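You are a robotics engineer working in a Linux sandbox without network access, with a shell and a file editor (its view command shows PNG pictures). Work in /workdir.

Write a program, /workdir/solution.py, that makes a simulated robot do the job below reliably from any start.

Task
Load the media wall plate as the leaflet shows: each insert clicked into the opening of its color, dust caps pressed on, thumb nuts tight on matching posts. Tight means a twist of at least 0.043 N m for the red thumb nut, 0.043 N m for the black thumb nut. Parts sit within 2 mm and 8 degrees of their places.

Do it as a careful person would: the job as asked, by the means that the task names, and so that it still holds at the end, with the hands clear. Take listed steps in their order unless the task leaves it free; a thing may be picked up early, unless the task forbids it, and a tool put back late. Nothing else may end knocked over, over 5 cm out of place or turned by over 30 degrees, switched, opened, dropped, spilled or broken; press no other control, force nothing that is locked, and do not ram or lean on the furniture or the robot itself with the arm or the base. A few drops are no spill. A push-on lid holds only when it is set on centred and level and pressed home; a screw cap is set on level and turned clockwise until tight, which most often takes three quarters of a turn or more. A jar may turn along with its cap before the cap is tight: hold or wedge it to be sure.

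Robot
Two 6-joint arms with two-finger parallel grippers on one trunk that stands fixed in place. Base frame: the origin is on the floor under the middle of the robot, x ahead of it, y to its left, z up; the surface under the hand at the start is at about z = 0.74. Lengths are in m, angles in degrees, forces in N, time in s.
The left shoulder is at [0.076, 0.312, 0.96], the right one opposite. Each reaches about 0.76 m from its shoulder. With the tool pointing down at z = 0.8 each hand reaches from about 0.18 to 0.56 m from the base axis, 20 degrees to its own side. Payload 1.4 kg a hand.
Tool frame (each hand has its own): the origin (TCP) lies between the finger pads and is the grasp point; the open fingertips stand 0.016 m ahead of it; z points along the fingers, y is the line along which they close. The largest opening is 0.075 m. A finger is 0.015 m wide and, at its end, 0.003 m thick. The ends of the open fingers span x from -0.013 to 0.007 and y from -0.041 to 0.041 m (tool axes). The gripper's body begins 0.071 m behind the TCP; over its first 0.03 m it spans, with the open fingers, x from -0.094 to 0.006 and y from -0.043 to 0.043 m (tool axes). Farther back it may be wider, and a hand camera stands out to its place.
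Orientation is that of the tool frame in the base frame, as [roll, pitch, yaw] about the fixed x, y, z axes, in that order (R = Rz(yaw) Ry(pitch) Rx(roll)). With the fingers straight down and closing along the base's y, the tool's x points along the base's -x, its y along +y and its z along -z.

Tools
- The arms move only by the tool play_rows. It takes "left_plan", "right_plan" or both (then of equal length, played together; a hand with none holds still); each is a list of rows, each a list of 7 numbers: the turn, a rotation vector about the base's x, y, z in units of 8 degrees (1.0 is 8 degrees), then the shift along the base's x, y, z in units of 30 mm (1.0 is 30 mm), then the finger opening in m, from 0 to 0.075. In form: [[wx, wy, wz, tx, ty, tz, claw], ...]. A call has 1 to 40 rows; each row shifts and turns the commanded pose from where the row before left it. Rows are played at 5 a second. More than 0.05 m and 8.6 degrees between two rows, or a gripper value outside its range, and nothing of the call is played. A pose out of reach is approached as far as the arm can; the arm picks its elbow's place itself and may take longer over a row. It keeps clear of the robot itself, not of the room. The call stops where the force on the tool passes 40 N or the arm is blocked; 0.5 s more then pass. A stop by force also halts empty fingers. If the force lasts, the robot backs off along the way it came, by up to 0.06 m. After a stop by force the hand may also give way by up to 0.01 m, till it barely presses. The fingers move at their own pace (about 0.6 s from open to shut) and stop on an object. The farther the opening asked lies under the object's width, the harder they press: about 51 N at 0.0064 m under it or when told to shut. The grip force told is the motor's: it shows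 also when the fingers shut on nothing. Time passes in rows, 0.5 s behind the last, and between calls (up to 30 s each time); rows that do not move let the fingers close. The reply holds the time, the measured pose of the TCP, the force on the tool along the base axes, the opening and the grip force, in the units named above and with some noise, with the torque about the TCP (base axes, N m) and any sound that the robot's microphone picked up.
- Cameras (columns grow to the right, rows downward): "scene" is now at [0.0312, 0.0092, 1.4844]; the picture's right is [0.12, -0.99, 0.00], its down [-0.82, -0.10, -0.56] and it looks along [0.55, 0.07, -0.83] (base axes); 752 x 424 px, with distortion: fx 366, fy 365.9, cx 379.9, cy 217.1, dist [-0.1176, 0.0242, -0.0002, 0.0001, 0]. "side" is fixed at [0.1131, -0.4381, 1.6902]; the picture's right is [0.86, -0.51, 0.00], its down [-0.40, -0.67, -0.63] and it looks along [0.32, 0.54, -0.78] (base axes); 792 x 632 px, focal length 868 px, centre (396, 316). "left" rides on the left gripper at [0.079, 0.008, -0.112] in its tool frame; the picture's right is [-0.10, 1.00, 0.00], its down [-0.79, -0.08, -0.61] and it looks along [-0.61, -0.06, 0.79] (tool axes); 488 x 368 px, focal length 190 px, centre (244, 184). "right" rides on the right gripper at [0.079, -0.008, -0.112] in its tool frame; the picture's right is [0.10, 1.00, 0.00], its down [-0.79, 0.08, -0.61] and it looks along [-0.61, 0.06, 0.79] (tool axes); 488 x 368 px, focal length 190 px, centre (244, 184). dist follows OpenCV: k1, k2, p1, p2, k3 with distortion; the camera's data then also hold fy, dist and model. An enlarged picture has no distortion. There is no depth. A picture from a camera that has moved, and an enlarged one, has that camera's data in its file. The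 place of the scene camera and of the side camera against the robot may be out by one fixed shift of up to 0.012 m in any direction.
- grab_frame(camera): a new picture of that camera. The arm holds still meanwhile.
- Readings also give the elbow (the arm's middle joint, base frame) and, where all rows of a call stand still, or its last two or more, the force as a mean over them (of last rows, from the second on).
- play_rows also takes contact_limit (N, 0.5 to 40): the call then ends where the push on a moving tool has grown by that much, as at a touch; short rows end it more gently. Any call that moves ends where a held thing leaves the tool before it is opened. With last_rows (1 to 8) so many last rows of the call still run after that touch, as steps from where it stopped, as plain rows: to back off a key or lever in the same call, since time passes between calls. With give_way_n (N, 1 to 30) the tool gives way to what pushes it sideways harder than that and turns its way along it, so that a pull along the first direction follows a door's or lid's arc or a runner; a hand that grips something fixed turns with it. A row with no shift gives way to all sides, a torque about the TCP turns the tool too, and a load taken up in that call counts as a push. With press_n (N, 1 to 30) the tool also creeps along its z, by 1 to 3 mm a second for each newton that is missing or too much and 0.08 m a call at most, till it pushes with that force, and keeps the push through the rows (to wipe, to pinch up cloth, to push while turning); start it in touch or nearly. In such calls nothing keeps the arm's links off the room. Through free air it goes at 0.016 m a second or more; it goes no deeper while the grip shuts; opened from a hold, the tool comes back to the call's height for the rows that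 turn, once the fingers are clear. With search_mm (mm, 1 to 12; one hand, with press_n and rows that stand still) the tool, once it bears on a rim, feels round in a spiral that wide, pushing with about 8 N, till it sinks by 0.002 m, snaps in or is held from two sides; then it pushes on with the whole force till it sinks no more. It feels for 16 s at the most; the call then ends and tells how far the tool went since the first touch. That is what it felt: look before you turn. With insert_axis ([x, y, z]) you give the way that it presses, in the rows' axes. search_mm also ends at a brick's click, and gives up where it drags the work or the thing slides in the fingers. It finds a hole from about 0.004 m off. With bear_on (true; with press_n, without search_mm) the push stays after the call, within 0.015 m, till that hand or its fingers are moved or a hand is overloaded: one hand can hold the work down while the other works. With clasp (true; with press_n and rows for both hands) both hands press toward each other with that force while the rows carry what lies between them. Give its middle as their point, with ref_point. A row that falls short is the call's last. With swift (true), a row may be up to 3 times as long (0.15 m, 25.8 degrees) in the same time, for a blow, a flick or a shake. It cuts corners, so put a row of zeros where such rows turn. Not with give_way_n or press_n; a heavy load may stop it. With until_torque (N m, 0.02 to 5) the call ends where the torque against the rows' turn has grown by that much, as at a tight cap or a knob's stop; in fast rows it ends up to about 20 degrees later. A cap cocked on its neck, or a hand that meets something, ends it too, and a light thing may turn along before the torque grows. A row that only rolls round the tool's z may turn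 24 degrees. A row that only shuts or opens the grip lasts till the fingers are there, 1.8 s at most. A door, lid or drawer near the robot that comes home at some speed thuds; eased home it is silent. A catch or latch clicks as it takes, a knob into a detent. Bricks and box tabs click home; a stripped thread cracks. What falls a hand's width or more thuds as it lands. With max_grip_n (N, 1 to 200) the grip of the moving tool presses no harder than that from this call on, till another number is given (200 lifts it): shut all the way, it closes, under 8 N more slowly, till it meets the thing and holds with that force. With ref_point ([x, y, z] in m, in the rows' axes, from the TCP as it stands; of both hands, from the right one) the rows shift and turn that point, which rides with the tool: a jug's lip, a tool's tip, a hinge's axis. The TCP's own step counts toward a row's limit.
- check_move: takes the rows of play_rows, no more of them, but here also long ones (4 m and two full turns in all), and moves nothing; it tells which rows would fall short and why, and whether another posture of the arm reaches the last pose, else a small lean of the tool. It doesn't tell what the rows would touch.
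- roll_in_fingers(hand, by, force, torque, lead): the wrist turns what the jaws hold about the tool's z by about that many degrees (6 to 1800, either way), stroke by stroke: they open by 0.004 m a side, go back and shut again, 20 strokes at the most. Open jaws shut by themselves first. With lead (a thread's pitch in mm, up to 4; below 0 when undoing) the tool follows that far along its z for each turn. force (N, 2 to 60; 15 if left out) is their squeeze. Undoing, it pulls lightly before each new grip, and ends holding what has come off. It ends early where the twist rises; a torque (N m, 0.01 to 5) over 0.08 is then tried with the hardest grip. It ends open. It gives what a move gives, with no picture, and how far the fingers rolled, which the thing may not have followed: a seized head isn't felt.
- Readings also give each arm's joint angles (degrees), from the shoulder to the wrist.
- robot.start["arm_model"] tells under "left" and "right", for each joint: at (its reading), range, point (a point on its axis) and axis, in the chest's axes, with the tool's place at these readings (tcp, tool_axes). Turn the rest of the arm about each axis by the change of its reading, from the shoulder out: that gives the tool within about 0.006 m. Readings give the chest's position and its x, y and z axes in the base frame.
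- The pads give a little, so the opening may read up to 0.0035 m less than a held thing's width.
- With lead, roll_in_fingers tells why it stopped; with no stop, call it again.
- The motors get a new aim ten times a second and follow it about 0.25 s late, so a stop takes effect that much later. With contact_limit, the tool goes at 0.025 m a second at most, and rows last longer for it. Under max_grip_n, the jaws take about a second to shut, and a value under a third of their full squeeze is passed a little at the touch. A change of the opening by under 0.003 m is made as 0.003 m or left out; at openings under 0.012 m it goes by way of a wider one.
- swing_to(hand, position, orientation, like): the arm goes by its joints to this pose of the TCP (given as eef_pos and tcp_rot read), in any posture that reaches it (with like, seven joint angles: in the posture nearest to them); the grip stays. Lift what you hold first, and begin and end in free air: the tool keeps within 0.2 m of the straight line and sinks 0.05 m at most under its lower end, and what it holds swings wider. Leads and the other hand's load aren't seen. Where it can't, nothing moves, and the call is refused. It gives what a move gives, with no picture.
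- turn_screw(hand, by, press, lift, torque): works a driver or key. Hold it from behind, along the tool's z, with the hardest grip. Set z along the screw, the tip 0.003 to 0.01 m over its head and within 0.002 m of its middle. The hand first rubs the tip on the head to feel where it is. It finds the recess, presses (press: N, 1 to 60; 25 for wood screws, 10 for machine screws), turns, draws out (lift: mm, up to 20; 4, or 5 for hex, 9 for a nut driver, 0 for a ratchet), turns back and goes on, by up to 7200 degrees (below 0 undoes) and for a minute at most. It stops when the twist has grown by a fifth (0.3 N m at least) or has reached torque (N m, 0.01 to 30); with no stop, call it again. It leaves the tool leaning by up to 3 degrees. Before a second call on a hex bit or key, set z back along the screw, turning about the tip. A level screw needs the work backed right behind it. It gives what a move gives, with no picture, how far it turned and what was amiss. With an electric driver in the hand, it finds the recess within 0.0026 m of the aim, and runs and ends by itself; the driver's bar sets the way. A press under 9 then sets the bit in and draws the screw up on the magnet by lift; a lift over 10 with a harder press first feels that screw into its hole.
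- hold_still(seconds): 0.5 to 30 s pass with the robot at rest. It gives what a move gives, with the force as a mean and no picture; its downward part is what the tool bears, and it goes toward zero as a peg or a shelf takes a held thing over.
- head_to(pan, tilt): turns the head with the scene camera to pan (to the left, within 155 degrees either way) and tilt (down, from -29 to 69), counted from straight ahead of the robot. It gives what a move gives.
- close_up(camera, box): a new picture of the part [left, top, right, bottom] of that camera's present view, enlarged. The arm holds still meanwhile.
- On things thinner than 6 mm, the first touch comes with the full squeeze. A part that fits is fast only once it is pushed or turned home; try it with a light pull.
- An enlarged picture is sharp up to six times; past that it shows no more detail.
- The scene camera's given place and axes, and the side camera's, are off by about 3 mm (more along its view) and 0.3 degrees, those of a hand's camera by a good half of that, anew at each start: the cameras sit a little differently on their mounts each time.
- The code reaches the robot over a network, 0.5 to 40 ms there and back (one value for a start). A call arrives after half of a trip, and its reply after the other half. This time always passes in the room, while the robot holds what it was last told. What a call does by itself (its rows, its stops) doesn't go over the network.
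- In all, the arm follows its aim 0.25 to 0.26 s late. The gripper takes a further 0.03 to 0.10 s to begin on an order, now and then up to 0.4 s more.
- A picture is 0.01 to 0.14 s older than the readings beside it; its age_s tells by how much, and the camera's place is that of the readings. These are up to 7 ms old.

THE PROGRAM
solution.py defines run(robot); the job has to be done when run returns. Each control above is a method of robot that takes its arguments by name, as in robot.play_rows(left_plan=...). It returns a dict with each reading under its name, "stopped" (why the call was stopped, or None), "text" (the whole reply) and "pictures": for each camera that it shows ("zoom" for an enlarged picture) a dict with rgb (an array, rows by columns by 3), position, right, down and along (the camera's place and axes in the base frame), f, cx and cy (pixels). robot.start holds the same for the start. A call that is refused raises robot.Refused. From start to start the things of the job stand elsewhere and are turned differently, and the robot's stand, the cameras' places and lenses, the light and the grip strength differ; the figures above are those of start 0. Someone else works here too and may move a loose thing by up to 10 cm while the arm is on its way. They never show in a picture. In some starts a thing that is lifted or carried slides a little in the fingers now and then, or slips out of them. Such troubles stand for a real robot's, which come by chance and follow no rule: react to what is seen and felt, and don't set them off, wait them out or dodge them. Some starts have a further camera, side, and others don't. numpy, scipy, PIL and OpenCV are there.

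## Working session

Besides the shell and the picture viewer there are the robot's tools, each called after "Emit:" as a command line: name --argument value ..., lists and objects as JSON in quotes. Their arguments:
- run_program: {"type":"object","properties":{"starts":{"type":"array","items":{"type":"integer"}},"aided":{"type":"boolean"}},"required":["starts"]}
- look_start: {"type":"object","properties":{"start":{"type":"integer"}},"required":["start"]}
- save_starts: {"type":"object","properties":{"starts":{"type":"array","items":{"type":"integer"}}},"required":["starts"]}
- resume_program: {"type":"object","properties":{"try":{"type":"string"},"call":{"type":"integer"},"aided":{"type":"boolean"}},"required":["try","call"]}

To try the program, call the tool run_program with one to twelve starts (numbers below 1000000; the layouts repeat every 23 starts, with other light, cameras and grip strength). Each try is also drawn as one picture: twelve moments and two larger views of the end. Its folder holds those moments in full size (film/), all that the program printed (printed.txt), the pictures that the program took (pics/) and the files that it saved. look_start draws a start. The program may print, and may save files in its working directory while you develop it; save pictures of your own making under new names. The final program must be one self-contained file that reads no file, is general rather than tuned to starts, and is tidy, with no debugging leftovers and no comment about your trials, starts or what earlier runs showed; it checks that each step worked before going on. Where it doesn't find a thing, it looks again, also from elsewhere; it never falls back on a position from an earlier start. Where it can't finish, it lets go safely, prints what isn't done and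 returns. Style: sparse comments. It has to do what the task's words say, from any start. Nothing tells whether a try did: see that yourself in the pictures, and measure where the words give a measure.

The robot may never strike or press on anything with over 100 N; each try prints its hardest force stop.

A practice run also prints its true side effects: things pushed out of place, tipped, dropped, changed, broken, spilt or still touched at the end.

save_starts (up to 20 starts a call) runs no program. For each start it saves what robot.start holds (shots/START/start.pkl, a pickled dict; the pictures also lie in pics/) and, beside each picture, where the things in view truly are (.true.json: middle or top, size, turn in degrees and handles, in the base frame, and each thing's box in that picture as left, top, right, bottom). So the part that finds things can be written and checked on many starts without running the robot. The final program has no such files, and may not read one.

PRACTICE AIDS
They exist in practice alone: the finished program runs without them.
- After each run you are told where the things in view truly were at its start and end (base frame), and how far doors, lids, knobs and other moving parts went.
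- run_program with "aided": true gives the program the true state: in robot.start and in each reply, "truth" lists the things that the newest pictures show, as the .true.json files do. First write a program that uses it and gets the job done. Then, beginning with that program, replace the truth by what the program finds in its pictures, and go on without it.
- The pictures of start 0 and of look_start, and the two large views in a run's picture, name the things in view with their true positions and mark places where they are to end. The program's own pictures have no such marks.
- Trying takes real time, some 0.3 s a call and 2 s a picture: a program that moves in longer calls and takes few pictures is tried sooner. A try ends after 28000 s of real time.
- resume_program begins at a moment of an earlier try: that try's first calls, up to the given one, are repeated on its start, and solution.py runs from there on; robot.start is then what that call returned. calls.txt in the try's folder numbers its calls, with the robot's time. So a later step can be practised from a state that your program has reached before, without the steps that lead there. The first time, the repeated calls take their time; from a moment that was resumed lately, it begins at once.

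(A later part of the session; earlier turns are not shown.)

```bash
cd /workdir && ls src dev && cat mk.sh && wc -l src/*
```

```text
dev:
base0.py
base1.py
base2.py
both.sh
cal1.py
cal2.py
dims.py
dims2.py
dims_parts.py
e1.py
e10.py
e11.py
e2.py
e3.py
e4.py
e5.py
e6.py
e7.py
e8.py
e9.py
fing.py
fing2.py
mont.py
parts0.py
plate0.py
t_kin.py
t_miss.py
t_survey.py
u.py
util.py

src:
a_kin.py
b_shapes.py
c_things.py
d_vision.py
e_arm.py
f_world.py
#!/bin/bash
cd /workdir; cat src/a_kin.py src/b_shapes.py src/c_things.py src/d_vision.py src/e_arm.py "$@" > solution.py; python3 -m py_compile solution.py && echo built
  106 src/a_kin.py
  172 src/b_shapes.py
   79 src/c_things.py
  296 src/d_vision.py
  161 src/e_arm.py
  194 src/f_world.py
 1008 total
```

```bash
cd /workdir && cat src/a_kin.py src/b_shapes.py src/c_things.py
```

```text
import functools
import itertools

import cv2
import numpy as np
from scipy.optimize import least_squares
from scipy.spatial.transform import Rotation

HANDS = ('left', 'right')
X, Y, Z = np.eye(3)


def unit(v):
    v = np.asarray(v, float)
    return v / max(np.linalg.norm(v), 1e-12)


def rot(axis, degrees):
    return cv2.Rodrigues(unit(axis) * np.radians(degrees))[0]


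def rotvec(R):
    return Rotation.from_matrix(R).as_rotvec()


def angle(R):
    return np.degrees(np.arccos(np.clip((np.trace(R[:3, :3]) - 1) / 2, -1, 1)))


def between(a, b):
    return np.degrees(np.arccos(np.clip(unit(a) @ unit(b), -1, 1)))


def pose(R=None, p=(0, 0, 0)):
    T = np.eye(4)
    if R is not None:
        T[:3, :3] = R
    T[:3, 3] = p
    return T


def inv(T):
    return pose(T[:3, :3].T, -T[:3, :3].T @ T[:3, 3])


def apply(T, points):
    return np.asarray(points, float) @ T[:3, :3].T + T[:3, 3]


def shifted(T, d):
    return pose(T[:3, :3], T[:3, 3] + d)


def twist(v):
    return pose(cv2.Rodrigues(np.array(v[:3], float))[0], v[3:6])


def blend(A, B, s):
    turn = cv2.Rodrigues(s * rotvec(B[:3, :3] @ A[:3, :3].T))[0]
    return pose(turn @ A[:3, :3], (1 - s) * A[:3, 3] + s * B[:3, 3])


DOWN = np.diag([-1.0, 1.0, -1.0])
UPPER, FORE, FORE_BEND = 0.264, np.hypot(0.245, 0.06), np.arctan2(0.06, 0.245)
WRIST, HAND, HAND_OFF = 0.074, 0.1663, 0.044
LOW = np.array([-148, -88, 2, -88, 2, -118.0])
HIGH = np.array([173, 118, 175, 88, 178, 118.0])


def side_of(hand):
    return 1.0 if hand == 'left' else -1.0


def solve_arm(hand, T):
    """Joint angles for a stack of tool poses, and the room left in reach (m) and joint range (degrees)."""
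    T = np.asarray(T, float)
    s = side_of(hand)
    R = T[..., :3, :3]
    w = T[..., :3, 3] - R @ np.array([HAND_OFF, 0, HAND]) - np.array([0.06, 0.3 * s, 0.96])
    az = np.arctan2(w[..., 1], w[..., 0])
    c, n = np.cos(az)[..., None], np.sin(az)[..., None]
    M = np.stack([c * R[..., 0, :] + n * R[..., 1, :], c * R[..., 1, :] - n * R[..., 0, :], R[..., 2, :]], -2) @ DOWN
    pitch = np.arctan2(M[..., 0, 2], M[..., 2, 2])
    sway = -np.arcsin(np.clip(M[..., 1, 2], -1, 1))
    roll = np.arctan2(M[..., 1, 0], M[..., 1, 1])
    r = np.hypot(w[..., 0], w[..., 1]) - 0.02 + WRIST * np.sin(pitch)
    h = w[..., 2] + WRIST * np.cos(pitch)
    d = np.maximum(np.hypot(r, h), 1e-6)
    bend = np.arccos(np.clip((d * d - UPPER ** 2 - FORE ** 2) / (2 * UPPER * FORE), -1, 1))
    q1 = np.arctan2(r, h) - np.arctan2(FORE * np.sin(bend), UPPER + FORE * np.cos(bend))
    q2 = bend + FORE_BEND
    q = np.degrees(np.stack([-s * az, q1, q2, pitch + np.pi - q1 - q2, np.pi / 2 + s * sway, s * roll], -1))
    return q, UPPER + FORE - d, np.minimum(q - LOW, HIGH - q).min(-1)


def arm_frames(hand, q):
    """Shoulder, elbow, wrist and hand-root points and the tool pose for six joint angles."""
    s = side_of(hand)
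    A = rot(Z, -s * q[0])
    shoulder = np.array([0.06, 0.3 * s, 0.96]) + A @ [0.02, 0, 0]
    elbow = shoulder + A @ rot(Y, q[1]) @ [0, 0, UPPER]
    wrist = elbow + A @ rot(Y, q[1] + q[2] - 90) @ [0.245, 0, 0.06]
    B = A @ rot(Y, q[1] + q[2] + q[3] - 180)
    root = wrist - B @ [0, 0, WRIST]
    R = B @ rot(X, s * (q[4] - 90)) @ rot(Z, s * q[5]) @ DOWN
    return np.array([shoulder, elbow, wrist, root]), pose(R, root + R @ [HAND_OFF, 0, HAND])


# ---------------------------------------------------------------- shapes


class Solid:
    """A convex body between two matching outlines."""

    def __init__(self, low, high, paint=None, round_=False, edges=True):
        low, high = np.asarray(low, float), np.asarray(high, float)
        n = len(low)
        self.points, self.paint = np.vstack([low, high]), paint
        self.middle = self.points.mean(0)
        self.radius = np.linalg.norm(self.points - self.middle, axis=1).max()
        self.faces = [[i, (i + 1) % n, n + (i + 1) % n, n + i] for i in range(n)] + [list(range(n)), list(range(n, 2 * n))]
        normals = []
        for face in self.faces:
            p = self.points[face]
            normal = unit(np.cross(p - p.mean(0), np.roll(p, -1, 0) - p.mean(0)).sum(0))
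            normals.append(normal if normal @ (p.mean(0) - self.middle) > 0 else -normal)
        self.normals = np.array(normals)
        self.levels = (self.points @ self.normals.T).max(0)
        self.edges = []
        for i in range(n if edges else 0):
            j = (i + 1) % n
            self.edges += [(low[i], high[i], normals[i - 1], normals[i], round_),
                           (low[i], low[j], normals[i], normals[n], edges == 'outline'),
                           (high[i], high[j], normals[i], normals[n + 1], edges == 'outline')]

    def hides(self, points, eye):
        height = points @ self.normals.T - self.levels
        rate = (eye - points) @ self.normals.T
        t = -height / np.where(np.abs(rate) < 1e-12, 1e-12, rate)
        enter = np.where(rate < 0, t, 0).max(1)
        leave = np.where(rate >= 0, t, 1).min(1)
        return (leave - enter) * np.linalg.norm(eye - points, axis=1) > 3e-4

    def distance(self, points):
        return (points @ self.normals.T - self.levels).max(-1)


def rectangle(w, d, z, x=0.0, y=0.0):
    return np.array([[x + i * w / 2, y + j * d / 2, z] for i, j in ((-1, -1), (1, -1), (1, 1), (-1, 1))]) / 1000


def circle(d, z, x=0.0, y=0.0, n=20):
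    a = np.arange(n) * 2 * np.pi / n
    return np.c_[x + d / 2 * np.cos(a), y + d / 2 * np.sin(a), np.full(n, z)] / 1000


def box(w, d, z0, z1, paint=None, x=0.0, y=0.0, **k):
    return Solid(rectangle(w, d, z0, x, y), rectangle(w, d, z1, x, y), paint, **k)


def rod(d, z0, z1, paint=None, top=None, **k):
    return Solid(circle(d, z0), circle(top or d, z1), paint, round_=True, **k)


class Model:
    """Solids and drawn outlines, sampled along their edges and over their faces."""

    def __init__(self, solids, outlines=(), step=0.001, spots=None):
        self.solids, self.outlines, self.step = solids, [outline for outline, _ in outlines], step
        self.points = np.vstack([s.points for s in solids])
        self.low, self.high = self.points.min(0), self.points.max(0)
        self.middle = (self.low + self.high) / 2
        self.radius = np.linalg.norm(self.points - self.middle, axis=1).max()
        edges = [e for s in solids for e in s.edges]
        for outline, normal in outlines:
            edges += [(a, b, normal, normal, False) for a, b in zip(outline, np.roll(outline, -1, 0))]
        rows = []
        for a, b, na, nb, smooth in edges:
            n = max(1, int(np.linalg.norm(b - a) / step))
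            rows += [[*(a + (b - a) * (i + 0.5) / n), *unit(b - a), *na, *nb, smooth] for i in range(n)]
        rows = np.array(rows).reshape(-1, 13)
        rows = rows[self.distance(rows[:, :3]) > -5e-5]
        self.at, self.way, self.na, self.nb = (rows[:, i:i + 3] for i in (0, 3, 6, 9))
        self.smooth = rows[:, 12] > 0
        self.spacing = spots or 2 * step
        self.spot, self.spot_normal, self.spot_paint = self.cover(self.spacing)

    def cover(self, step):
        rng, points, normals, paints = np.random.default_rng(0), [], [], []
        for s in self.solids:
            for face, normal in zip(s.faces, s.normals):
                p = s.points[face]
                area = np.linalg.norm(np.cross(p - p[0], np.roll(p, -1, 0) - p[0]).sum(0)) / 2
                for _ in range(int(area / step ** 2 + rng.random())):
                    i, u, v = rng.integers(len(p)), rng.random(), np.sqrt(rng.random())
                    q = p.mean(0) + 0.9 * v * (u * p[i] + (1 - u) * p[i - 1] - p.mean(0))
                    points.append(q), normals.append(normal), paints.append(s.paint or '')
        points, normals = np.array(points).reshape(-1, 3), np.array(normals).reshape(-1, 3)
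        free = self.distance(points + 2e-4 * normals) > 0
        return points[free], normals[free], np.array(paints)[free]

    def distance(self, points):
        return np.min([s.distance(points) for s in self.solids], axis=0)

    def hides(self, points, eye):
        hidden = np.zeros(len(points), bool)
        for s in self.solids:
            hidden |= s.hides(points, eye)
        return hidden

    def edges_seen(self, eye):
        ray = eye - self.at
        ray /= np.linalg.norm(ray, axis=1)[:, None]
        a, b = (self.na * ray).sum(1), (self.nb * ray).sum(1)
        outline = (a > 0) != (b > 0)
        i = np.flatnonzero(outline | (~self.smooth & (np.minimum(a, b) > 0.12)))
        return i[~self.hides(self.at[i] + 5e-5 * (self.na[i] + self.nb[i]), eye)]

    def spots_seen(self, eye):
        ray = eye - self.spot
        facing = (self.spot_normal * ray).sum(1) / np.linalg.norm(ray, axis=1)
        i = np.flatnonzero(facing > 0.15)
        i = i[~self.hides(self.spot[i] + 1e-4 * self.spot_normal[i], eye)]
        return i, facing[i]


class Group:
    """Several placed models, fitted as one."""

    def __init__(self, members, origin):
        self.members = [(model, inv(origin) @ T) for model, T in members]
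        self.at = np.vstack([apply(T, model.at) for model, T in self.members])
        self.way = np.vstack([model.way @ T[:3, :3].T for model, T in self.members])

    def edges_seen(self, eye):
        seen, first = [], 0
        for model, T in self.members:
            i = first + model.edges_seen(apply(inv(T), eye))
            seen.append(i[in_sight(self.at[i], eye, [m for m in self.members if m[1] is not T])])
            first += len(model.at)
        return np.concatenate(seen)


def in_sight(points, eye, others):
    free = np.ones(len(points), bool)
    if len(points):
        middle = points.mean(0)
        reach, line = np.linalg.norm(points - middle, axis=1).max(), unit(eye - middle)
        for model, T in others:
            d = apply(T, model.middle) - middle
            if np.linalg.norm(d - max(d @ line, 0) * line) < reach + model.radius:
                free &= ~model.hides(apply(inv(T), points + 4e-4 * line), apply(inv(T), eye))
    return free


def clearance(points, others, most=0.03):
    """Distance of each point from the nearest of the placed models."""
    flat = points.reshape(-1, 3)
    gap = np.full(len(flat), most)
    for model, T in others:
        local = apply(inv(T), flat)
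        near = ((local > model.low - most) & (local < model.high + most)).all(1)
        if near.any():
            gap[near] = np.minimum(gap[near], model.distance(local[near]))
    return gap.reshape(points.shape[:-1])


class Wire:
    """Lines that are always in view."""

    def __init__(self, lines, samples=14):
        steps = (np.arange(samples)[:, None] + 0.5) / samples
        pairs = [(a, b) for line in lines for a, b in zip(line, line[1:])]
        self.at = np.vstack([a + (b - a) * (0.15 + 0.7 * steps) for a, b in pairs])
        self.way = np.repeat([unit(b - a) for a, b in pairs], samples, axis=0)

    def edges_seen(self, eye):
        return np.arange(len(self.at))


# ---------------------------------------------------------------- the things of the job

TABLE, BOARD_TOP, RACK_TOP, PLATE_TOP = 0.74, 0.752, 0.776, 0.78
OPENINGS = {'blue': (-46, 21), 'white': (0, 21), 'red': (46, 21), 'orange': (-46, -21), 'grey': (0, -21), 'black': (46, -21)}


def holder_model():
    holes = [(rectangle(15.1, 16.7, 0, x, y), Z) for x, y in OPENINGS.values()]
    labels = [(rectangle(22.1, 9.1, 0, x, np.sign(y) * 38.6), Z) for x, y in OPENINGS.values()]
    rails = [box(189.4, 28.6, -30.7, -5, y=y) for y in (-54.9, 54.9)]
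    return Model([box(161.8, 114.2, -5, 0), *rails, box(210, 159, -37.5, -30.7)], holes + labels, 0.003, 0.01)


def board_model():
    pockets = [(rectangle(15.9, 17.5, 24, x, 33), Z) for x in (-50, 0, 50)]
    return Model([box(160, 120, -12, 0), box(150, 40, 0, 24, y=33)], pockets, 0.003, 0.01)


def leaflet_model():
    lean = rot(X, 59)
    card = Solid(rectangle(420, 300, -3, y=150) @ lean.T, rectangle(420, 300, 0, y=150) @ lean.T)
    frames = [rectangle(400, 132, 0, 0, 207), rectangle(90, 68, 0, 150, 65)]
    return Model([card], [(frame @ lean.T, lean[:, 2]) for frame in frames], 0.006, 0.05)


def insert_model(paint, height, extras=(), outlines=()):
    nose = [box(14.6, 16.2, -7.5, 0, paint), Solid(rectangle(11.8, 13.4, -9), rectangle(14.6, 16.2, -7.5), paint)]
    return Model([box(16.6, 20.6, 0, height, paint), box(8.5, 21.6, 0.3, 9.2, paint), *nose, *extras], outlines)


def jack_model(paint):
    return insert_model(paint, 14, [box(3.5, 18, 14, 22, 'white', x=x) for x in (-5, 5)])


def coupler_model():
    return insert_model('grey', 24, [box(5.4, 14.8, 24, 24.3, 'hole', edges=False)], [(rectangle(5.4, 14.8, 24.3), Z)])


def post_model(paint):
    return insert_model(paint, 14, [rod(10.6, -20, -9, 'brass'), rod(8.5, -21, -20, 'brass', 10.6),
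                                    rod(5.9, 14, 24.8, 'brass'), rod(5.9, 24.8, 26, 'brass', 4.2)])


def coax_model():
    return insert_model('white', 13, [rod(9.4, -18, -9, 'brass'), rod(7.6, -19, -18, 'brass', 9.4),
                                      rod(9.4, 13, 24, 'brass'), rod(9.4, 24, 25, 'brass', 7.6)])


def cap_model():
    walls = [box(2.1, 23.2, 0, 8, 'white', x=x) for x in (-8.15, 8.15)] + [box(14.2, 2, 0, 8, 'white', y=y) for y in (-10.6, 10.6)]
    return Model([box(18.4, 23.2, 8, 11.5, 'white'), *walls])


def nut_model(paint):
    body = [rod(13.4, 0, 1, paint, 15.1), rod(15.1, 1, 14.6, paint), rod(15.8, 2.5, 13.4, paint, edges='outline')]
    dome = [rod(15.1, 14.6, 15.5, paint, 11, edges='outline'), rod(11, 15.5, 16, paint, 4, edges='outline')]
    return Model([*body, *dome, rod(6.7, -0.3, 0, 'hole', edges=False)], [(circle(6.7, -0.3), -Z)], spots=0.0013)


def finger_outline(gap):
    tips = [[(4.5, s * (gap / 2 + t), 16.6) for t in (0.6, 2)] for s in (-1, 1)]
    backs = [[(7.6, s * (gap / 2 + t), z) for t, z in ((1.45, 12.6), (6.4, -15.3), (13.95, -33.4))] for s in (-1, 1)]
    return Wire([np.array(line) / 1000 for line in tips + backs])


@functools.lru_cache(None)
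def hand_model(gap):
    """The gripper in its tool frame, for an opening in whole millimetres."""
    cuts = ((16.5, 1, 5.5, 2), (9, -8, 7, 3), (-15, -28, 7, 6.4), (-42, -58, 7, 17), (-52, -93, 7, 21), (-62, -94, 7, 25))
    solids = []
    for s in (-1, 1):
        rings = [np.array([[a, gap / 2, z], [b, gap / 2, z], [b, gap / 2 + t, z], [a, gap / 2 + t, z]]) * [1e-3, s * 1e-3, 1e-3]
                 for z, a, b, t in cuts]
        solids += [Solid(u, v, edges=False) for u, v in zip(rings, rings[1:])]
    solids += [box(101, 88, -88, -62, x=-43.5, edges=False), box(60, 60, -200, -88, x=-44, edges=False),
               box(90, 24, -128, -108, x=30, edges=False), box(26, 40, -134, -106, x=86, edges=False)]
    return Model(solids, spots=1)
```

```bash
cd /workdir && cat src/d_vision.py
```

```text
# ---------------------------------------------------------------- vision

# Hue and its spread (degrees), then the ranges of saturation and brightness of faces that look sideways and up.
PAINTS = {
    'red': (4, 10, (0.45, 1, 0.14, 2), (0.45, 1, 0.4, 2)),
    'orange': (22, 5, (0.62, 1, 0.25, 2), (0.5, 1, 0.4, 2)),
    'blue': (222, 12, (0.28, 1, 0.15, 0.55), (0.4, 1, 0.3, 0.72)),
    'brass': (40, 12, (0.45, 1, 0.15, 2), (0.3, 1, 0.3, 2)),
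    'white': (0, 360, (0, 0.2, 0.24, 2), (0, 0.06, 0.74, 2)),
    'grey': (0, 360, (0, 0.2, 0.2, 0.45), (0, 0.09, 0.42, 0.73)),
    'black': (0, 360, (0, 0.4, 0, 0.16), (0, 0.06, 0.17, 0.43)),
    'hole': (0, 360, (0, 1, 0, 0.12), (0, 1, 0, 0.2)),
}


def within(value, low, high, soft):
    return np.exp(-(np.maximum(np.maximum(low - value, value - high), 0) / soft) ** 2)


def likeness(rgb, paint, lit=True):
    """How well white-balanced colours pass for this paint, from 0 to 1."""
    hue, spread, *ranges = PAINTS[paint]
    h, s, v = cv2.split(cv2.cvtColor(rgb.astype(np.float32), cv2.COLOR_RGB2HSV))
    doubt = 0.008 / (v + 0.02)
    return (within(np.abs((h - hue + 180) % 360 - 180), 0, spread / 2, spread / 2 + 40 * doubt / (s + 0.05))
            * within(s, *ranges[int(lit)][:2], 0.035 + 0.1 * s + doubt) * within(v, *ranges[int(lit)][2:], 0.03 + 0.07 * v))


def camera_of(picture):
    u, _, v = np.linalg.svd(np.c_[picture['right'], picture['down'], picture['along']])
    return pose(u @ v, picture['position'])


class View:
    """A picture without distortion, with the camera's pose in the frame in which things are fitted."""

    def __init__(self, picture, camera, white=(255, 255, 255)):
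        self.rgb, self.camera, self.white = picture['rgb'], camera, np.float32(white)
        self.f, self.centre = picture['f'], np.array([picture['cx'], picture['cy']]) - 0.5
        self.size = np.array(self.rgb.shape[1::-1])
        soft = cv2.GaussianBlur(np.sqrt(self.rgb.astype(np.float32) + 4), (0, 0), 1.0)
        grey = soft.mean(2, keepdims=True)
        soft = grey + 1.6 * (soft - grey)
        self.gx, self.gy = (cv2.Sobel(soft, cv2.CV_32F, i, 1 - i, ksize=3) / 8 for i in (1, 0))
        self.grain = float(np.median(np.sqrt((self.gx ** 2 + self.gy ** 2).mean(2))))
        self.maps = {}

    @property
    def eye(self):
        return self.camera[:3, 3]

    def project(self, points):
        p = apply(inv(self.camera), points)
        return self.centre + self.f * p[..., :2] / np.maximum(p[..., 2:], 1e-3)

    def ray(self, uv):
        d = (np.asarray(uv, float) - self.centre) / self.f
        return np.concatenate([d, np.ones_like(d[..., :1])], -1) @ self.camera[:3, :3].T

    def on_level(self, uv, z):
        d = self.ray(uv)
        return self.eye + d * (z - self.eye[2]) / np.minimum(d[..., 2:], -1e-3)

    def scale(self, point):
        """Pixels to the metre at this point."""
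        return self.f / max(apply(inv(self.camera), point)[2], 0.02)

    def inside(self, uv, border=3):
        return ((uv > border) & (uv < self.size - 1 - border)).all(-1)

    def grid(self, shrink):
        return np.stack(np.meshgrid(*(np.arange(0, n, shrink) for n in self.size)), -1)

    def crop(self, point, width, scale):
        """The part of the picture about a point, with so many pixels to the metre at most."""
        half, uv = width / 2 * self.scale(point), np.clip(self.project(point), 8, self.size - 8)
        low, high = np.maximum(uv - half, 0).astype(int), np.minimum(uv + half, self.size).astype(int)
        k = min(1.0, scale / self.scale(point))
        rgb = cv2.resize(self.rgb[low[1]:high[1], low[0]:high[0]], None, fx=k, fy=k, interpolation=cv2.INTER_AREA)
        cx, cy = (self.centre + 0.5 - low) * k
        return View({'rgb': rgb, 'f': self.f * k, 'cx': cx, 'cy': cy}, self.camera, self.white)

    def colour(self, points):
        u, v = np.clip(np.round(self.project(points)), 0, self.size - 1).astype(int).T
        return np.median(self.rgb[v, u], axis=0)

    def painted(self, paint, lit=True):
        if (paint, lit) not in self.maps:
            rgb = self.rgb / self.white
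            rgb = np.where(self.rgb > 248, rgb.max(2, keepdims=True), rgb)
            self.maps[paint, lit] = likeness(cv2.GaussianBlur(rgb, (0, 0), 1.0), paint, lit)
        return self.maps[paint, lit]

    def corners(self, mask, blur):
        """How much sharp edges of several directions gather about each pixel."""
        square = (self.gx ** 2 + self.gy ** 2).mean(2)
        weight = mask * square / (square ** 2 + 0.4 ** 4)
        xx, xy, yy = (cv2.GaussianBlur(np.float32(weight * (a * b).mean(2)), (0, 0), blur)
                      for a, b in ((self.gx, self.gx), (self.gx, self.gy), (self.gy, self.gy)))
        return np.sqrt(np.maximum((xx + yy) / 2 - np.hypot((xx - yy) / 2, xy), 0))

    def covered(self, outlines, grow=1):
        """Mask of the pixels within these outlines."""
        mask = np.zeros(self.rgb.shape[:2], np.uint8)
        for points in outlines:
            if apply(inv(self.camera), points)[:, 2].min() > 0.02:
                cv2.fillConvexPoly(mask, cv2.convexHull(np.round(self.project(points)).astype(np.int32)), 1)
        return cv2.dilate(mask, np.ones((2 * grow + 1,) * 2, np.uint8)) > 0

    def traced(self, placed):
        """Mask of the pixels on the edges of these models."""
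        mask = np.zeros(self.rgb.shape[:2], np.uint8)
        for model, T in placed:
            _, uv, normal = self.outline(model, T)
            along = normal[:, ::-1] * [1, -1] * 0.6 * model.step * self.scale(T[:3, 3])
            cv2.polylines(mask, np.round(np.stack([uv - along, uv + along], 1)).astype(np.int32), False, 1, 2)
        return mask > 0

    def outline(self, model, T, others=(), crop=True):
        """The model's edge samples in view: their numbers, pixels and normals."""
        i = model.edges_seen(apply(inv(T), self.eye))
        points = apply(T, model.at[i])
        uv = self.project(points)
        way = self.project(points + 1e-4 * model.way[i] @ T[:3, :3].T) - uv
        length = np.linalg.norm(way, axis=1)
        depth = apply(inv(self.camera), points)[:, 2]
        keep = (depth > 0.02) & (length * depth > 0.15e-4 * self.f) & in_sight(points, self.eye, others)
        if crop:
            keep &= self.inside(uv)
        return i[keep], uv[keep], way[keep, ::-1] * [1, -1] / length[keep, None]

    def surface(self, model, T, others=()):
        """The model's face samples in view: their pixels, paints, whether they face up, and their areas (mm²)."""
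        i, facing = model.spots_seen(apply(inv(T), self.eye))
        points = apply(T, model.spot[i])
        keep = in_sight(points, self.eye, others)
        i, area = i[keep], facing[keep] * (1000 * model.spacing) ** 2
        return self.project(points[keep]), model.spot_paint[i], model.spot_normal[i] @ T[2, :3] > 0.75, area

    def contrast(self, uv, normal, offsets):
        """How much the picture looks like an edge at these offsets across each sample, from 0 to 1, and the slope."""
        along = normal[:, ::-1] * [1, -1]
        gx = gy = 0
        for t in (-2, 0, 2):
            at = ((uv + t * along)[:, None] + offsets[None, :, None] * normal[:, None]).astype(np.float32)
            gx = gx + cv2.remap(self.gx, at, None, cv2.INTER_LINEAR) / 3
            gy = gy + cv2.remap(self.gy, at, None, cv2.INTER_LINEAR) / 3
        n = normal[:, None, None]
        across = ((gx * n[..., 0] + gy * n[..., 1]) ** 2).mean(2)
        aside = ((gx * n[..., 1] - gy * n[..., 0]) ** 2).mean(2)
        clean = np.maximum(across - 3 * aside, 0)
        return clean / (clean + (0.07 + 1.5 * self.grain) ** 2 + 3 * aside), np.sqrt(across)

    def crests(self, uv, normal, reach):
        offsets = np.arange(-reach - 1, reach + 2.0)
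        worth, slope = self.contrast(uv, normal, offsets)
        a, b, c = slope[:, :-2], slope[:, 1:-1], slope[:, 2:]
        near = cv2.dilate(slope, np.ones((1, 7), np.uint8))[:, 1:-1]
        worth = np.where((b >= a) & (b > c), worth[:, 1:-1] * np.minimum(1, 2.5 * b / (near + 1e-6)) ** 2, 0)
        return offsets[1:-1] + 0.5 * (a - c) / np.minimum(a - 2 * b + c, -1e-6) * (worth > 0), worth

    def matches(self, model, T, others=(), slack=1.0, taken=None):
        """For each edge sample in view, how well the picture bears it out."""
        i, uv, normal = self.outline(model, T, others)
        if len(i) < 8:
            return np.zeros(0)
        place, worth = self.crests(uv, normal, int(2 * slack + 1))
        found = (worth * np.exp(-0.5 * (place / slack) ** 2)).max(1)
        return found if taken is None else np.where(taken[tuple(np.round(uv[:, ::-1]).astype(int).T)], np.minimum(found, 0.25), found)

    def agreement(self, model, T, others=(), slack=1.0):
        found = self.matches(model, T, others, slack)
        return float(found.sum() / max(len(found), 25))

    def evidence(self, model, T, others, taken):
        """The weight of the edges and colours that speak for this pose, less those against it."""
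        uv, paint, lit, area = self.surface(model, T, others)
        total, inside = 0.0, self.inside(uv, 0)
        u, v = np.round(uv[inside]).astype(int).T
        for key in set(zip(paint, lit)):
            mine = ((paint == key[0]) & (lit == key[1]))[inside]
            total += area[inside][mine] @ self.vote(key, taken)[v[mine], u[mine]]
        return total + (self.matches(model, T, others, max(1.0, self.scale(T[:3, 3]) / 3500), taken) - 0.25).sum()

    def vote(self, key, taken):
        like = self.painted(*key)
        return np.where(taken, np.minimum(like - 0.7, 0), like - 0.6) * (0.4 if key[1] else 0.25)

    def pulls(self, model, T, others, width):
        """For each edge sample, how a turn and a shift of the model move it, and the edges found across it."""
        i, uv, normal = self.outline(model, T, others)
        if len(i) < 12:
            return None
        M = inv(self.camera) @ T
        p = apply(M, model.at[i])
        pull = np.c_[normal, -(normal * p[:, :2]).sum(1) / p[:, 2]] * (self.f / p[:, 2:]) @ M[:3, :3]
        return np.c_[np.cross(model.at[i], pull), pull], *self.crests(uv, normal, width)

    def coarse(self, shrink):
        """Maps of the edges that run in each of eight directions."""
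        if shrink not in self.maps:
            layers = []
            for a in np.arange(8) * np.pi / 8:
                across = ((self.gx * np.cos(a) + self.gy * np.sin(a)) ** 2).mean(2)
                aside = ((self.gx * np.sin(a) - self.gy * np.cos(a)) ** 2).mean(2)
                clean = np.maximum(across - 4 * aside, 0).astype(np.float32)
                edge = np.sqrt(clean / (clean + np.float32(0.15 + 2 * self.grain) ** 2))
                edge = cv2.dilate(cv2.blur(edge, (3, 3)), np.ones((shrink | 1,) * 2, np.uint8))
                layers.append(cv2.GaussianBlur(edge, (0, 0), 0.6 * shrink)[::shrink, ::shrink])
            self.maps[shrink] = np.array(layers) - 0.6 * np.mean(layers, axis=0)
        return self.maps[shrink]

    def edge_terms(self, model, T, others=(), most=140):
        """A template of the model's edges: layer, pixel and weight of each term."""
        _, uv, normal = self.outline(model, T, others, crop=False)
        seen = np.flatnonzero(self.inside(uv, -20))
        pick = seen[np.linspace(0, len(seen) - 1, min(most, len(seen))).astype(int)]
        bins = np.round(np.arctan2(normal[pick, 1], normal[pick, 0]) * 8 / np.pi).astype(int) % 8
        return bins, uv[pick], np.full(len(pick), len(seen) / max(len(pick), 1))

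    def swung(self, T, point, shift):
        """The pose turned about the camera so that the point moves by this shift in the picture."""
        a, b = unit(point - self.eye), unit(self.ray(self.project(point) + shift))
        return pose(rot(np.cross(a, b), between(a, b)), self.eye) @ pose(None, -self.eye) @ T


class Slider:
    """Finds the shift at which a template gathers the most from a stack of maps."""

    def __init__(self, layers, shrink, reach):
        self.shrink, self.r = shrink, int(np.ceil(reach / shrink))
        padded = np.pad(np.float32(layers), ((0, 0), *[(2 * self.r + 1,) * 2] * 2))
        self.windows = np.lib.stride_tricks.sliding_window_view(padded, (2 * self.r + 1,) * 2, (1, 2))

    def best(self, layer, uv, weight):
        u, v = np.clip(np.round(uv / self.shrink).astype(int) + self.r + 1, 0, np.array(self.windows.shape[2:0:-1]) - 1).T
        total = np.tensordot(np.float32(weight), self.windows[layer, v, u], 1)
        row, column = np.unravel_index(total.argmax(), total.shape)
        return float(total.max()), (np.array([column, row]) - self.r) * self.shrink


def spread_of(turn, shift):
    return np.diag(np.r_[np.radians(np.ones(3) * turn), np.ones(3) * shift / 1000] ** 2)


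def fit(views, model, T, spread, others=(), reach=8, about=None):
    """Pull the model onto the edges. spread is the covariance of its turn and shift from the expected pose."""
    about = T if about is None else about
    axes = np.kron(np.eye(2), about[:3, :3])
    prior = axes.T @ np.linalg.inv(spread) @ axes
    for width in [w for w in (24, 16, 10, 6, 4) if w <= reach] + [3, 2]:
        found = [p for p in (view.pulls(model, T, others, width) for view in views) if p]
        off, step = inv(about) @ T, np.zeros(6)
        off = np.r_[rotvec(off[:3, :3]), off[:3, 3]]
        for sigma in np.maximum(np.array([0.6, 0.45, 0.35, 0.3]) * width, 0.7):
            A, b = prior.copy(), -prior @ off
            for J, place, worth in found:
                w = worth * np.exp(-0.5 * ((place - (J @ step)[:, None]) / sigma) ** 2)
                total = w.sum(1)
                weight = total / (total + 0.25) / max(sigma, 1.0) ** 2 * min(1.0, 40 / len(J))
                A += J.T @ (J * weight[:, None])
                b += J.T @ (weight * (w * place).sum(1) / (total + 1e-9))
            step = np.linalg.solve(A, b)
        T = T @ twist(step)
    return T


def locate(view, model, T, reach, spread, others=(), turns=(0,), scales=(1,)):
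    """Find a thing whose picture is out by up to reach pixels. Gives how well it agrees, and its pose."""
    middle, slider, found = T[:3, 3], Slider(view.coarse(4), 4, reach), []
    for turn, scale in itertools.product(turns, scales):
        H = pose(rot(middle - view.eye, turn) @ T[:3, :3], view.eye + (middle - view.eye) * scale)
        terms = view.edge_terms(model, H, others)
        total, shift = slider.best(*terms)
        found.append((total / max(terms[2].sum(), 1), view.swung(H, H[:3, 3], shift)))
    fits = []
    for _, H in sorted(found, key=lambda f: -f[0])[:3]:
        for width in (16, 4):
            H = fit([view], model, H, spread, others, width)
        fits.append((view.agreement(model, H, others), H))
    return max(fits, key=lambda f: f[0])


def zoom(robot, name, lens, camera, point, width):
    """An enlarged picture that is about this wide at the point."""
    p = apply(inv(camera), point)
    size = np.array(lens['rgb'].shape[1::-1], float)
    x = p[:2] / max(p[2], 0.02)
    if lens.get('dist') is not None:
        x = x * (1 + lens['dist'][0] * (x @ x) + lens['dist'][1] * (x @ x) ** 2)
    half = size / 2 * np.clip(width * lens['f'] / max(p[2], 0.02) / size[0], 1 / 6, 1)
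    middle = np.clip(np.array([lens['cx'], lens['cy']]) + lens['f'] * x, half, size - half)
    area = [int(round(v)) for v in (*(middle - half), *(middle + half))]
    return robot.close_up(camera=name, box=area)['pictures']['zoom']
```

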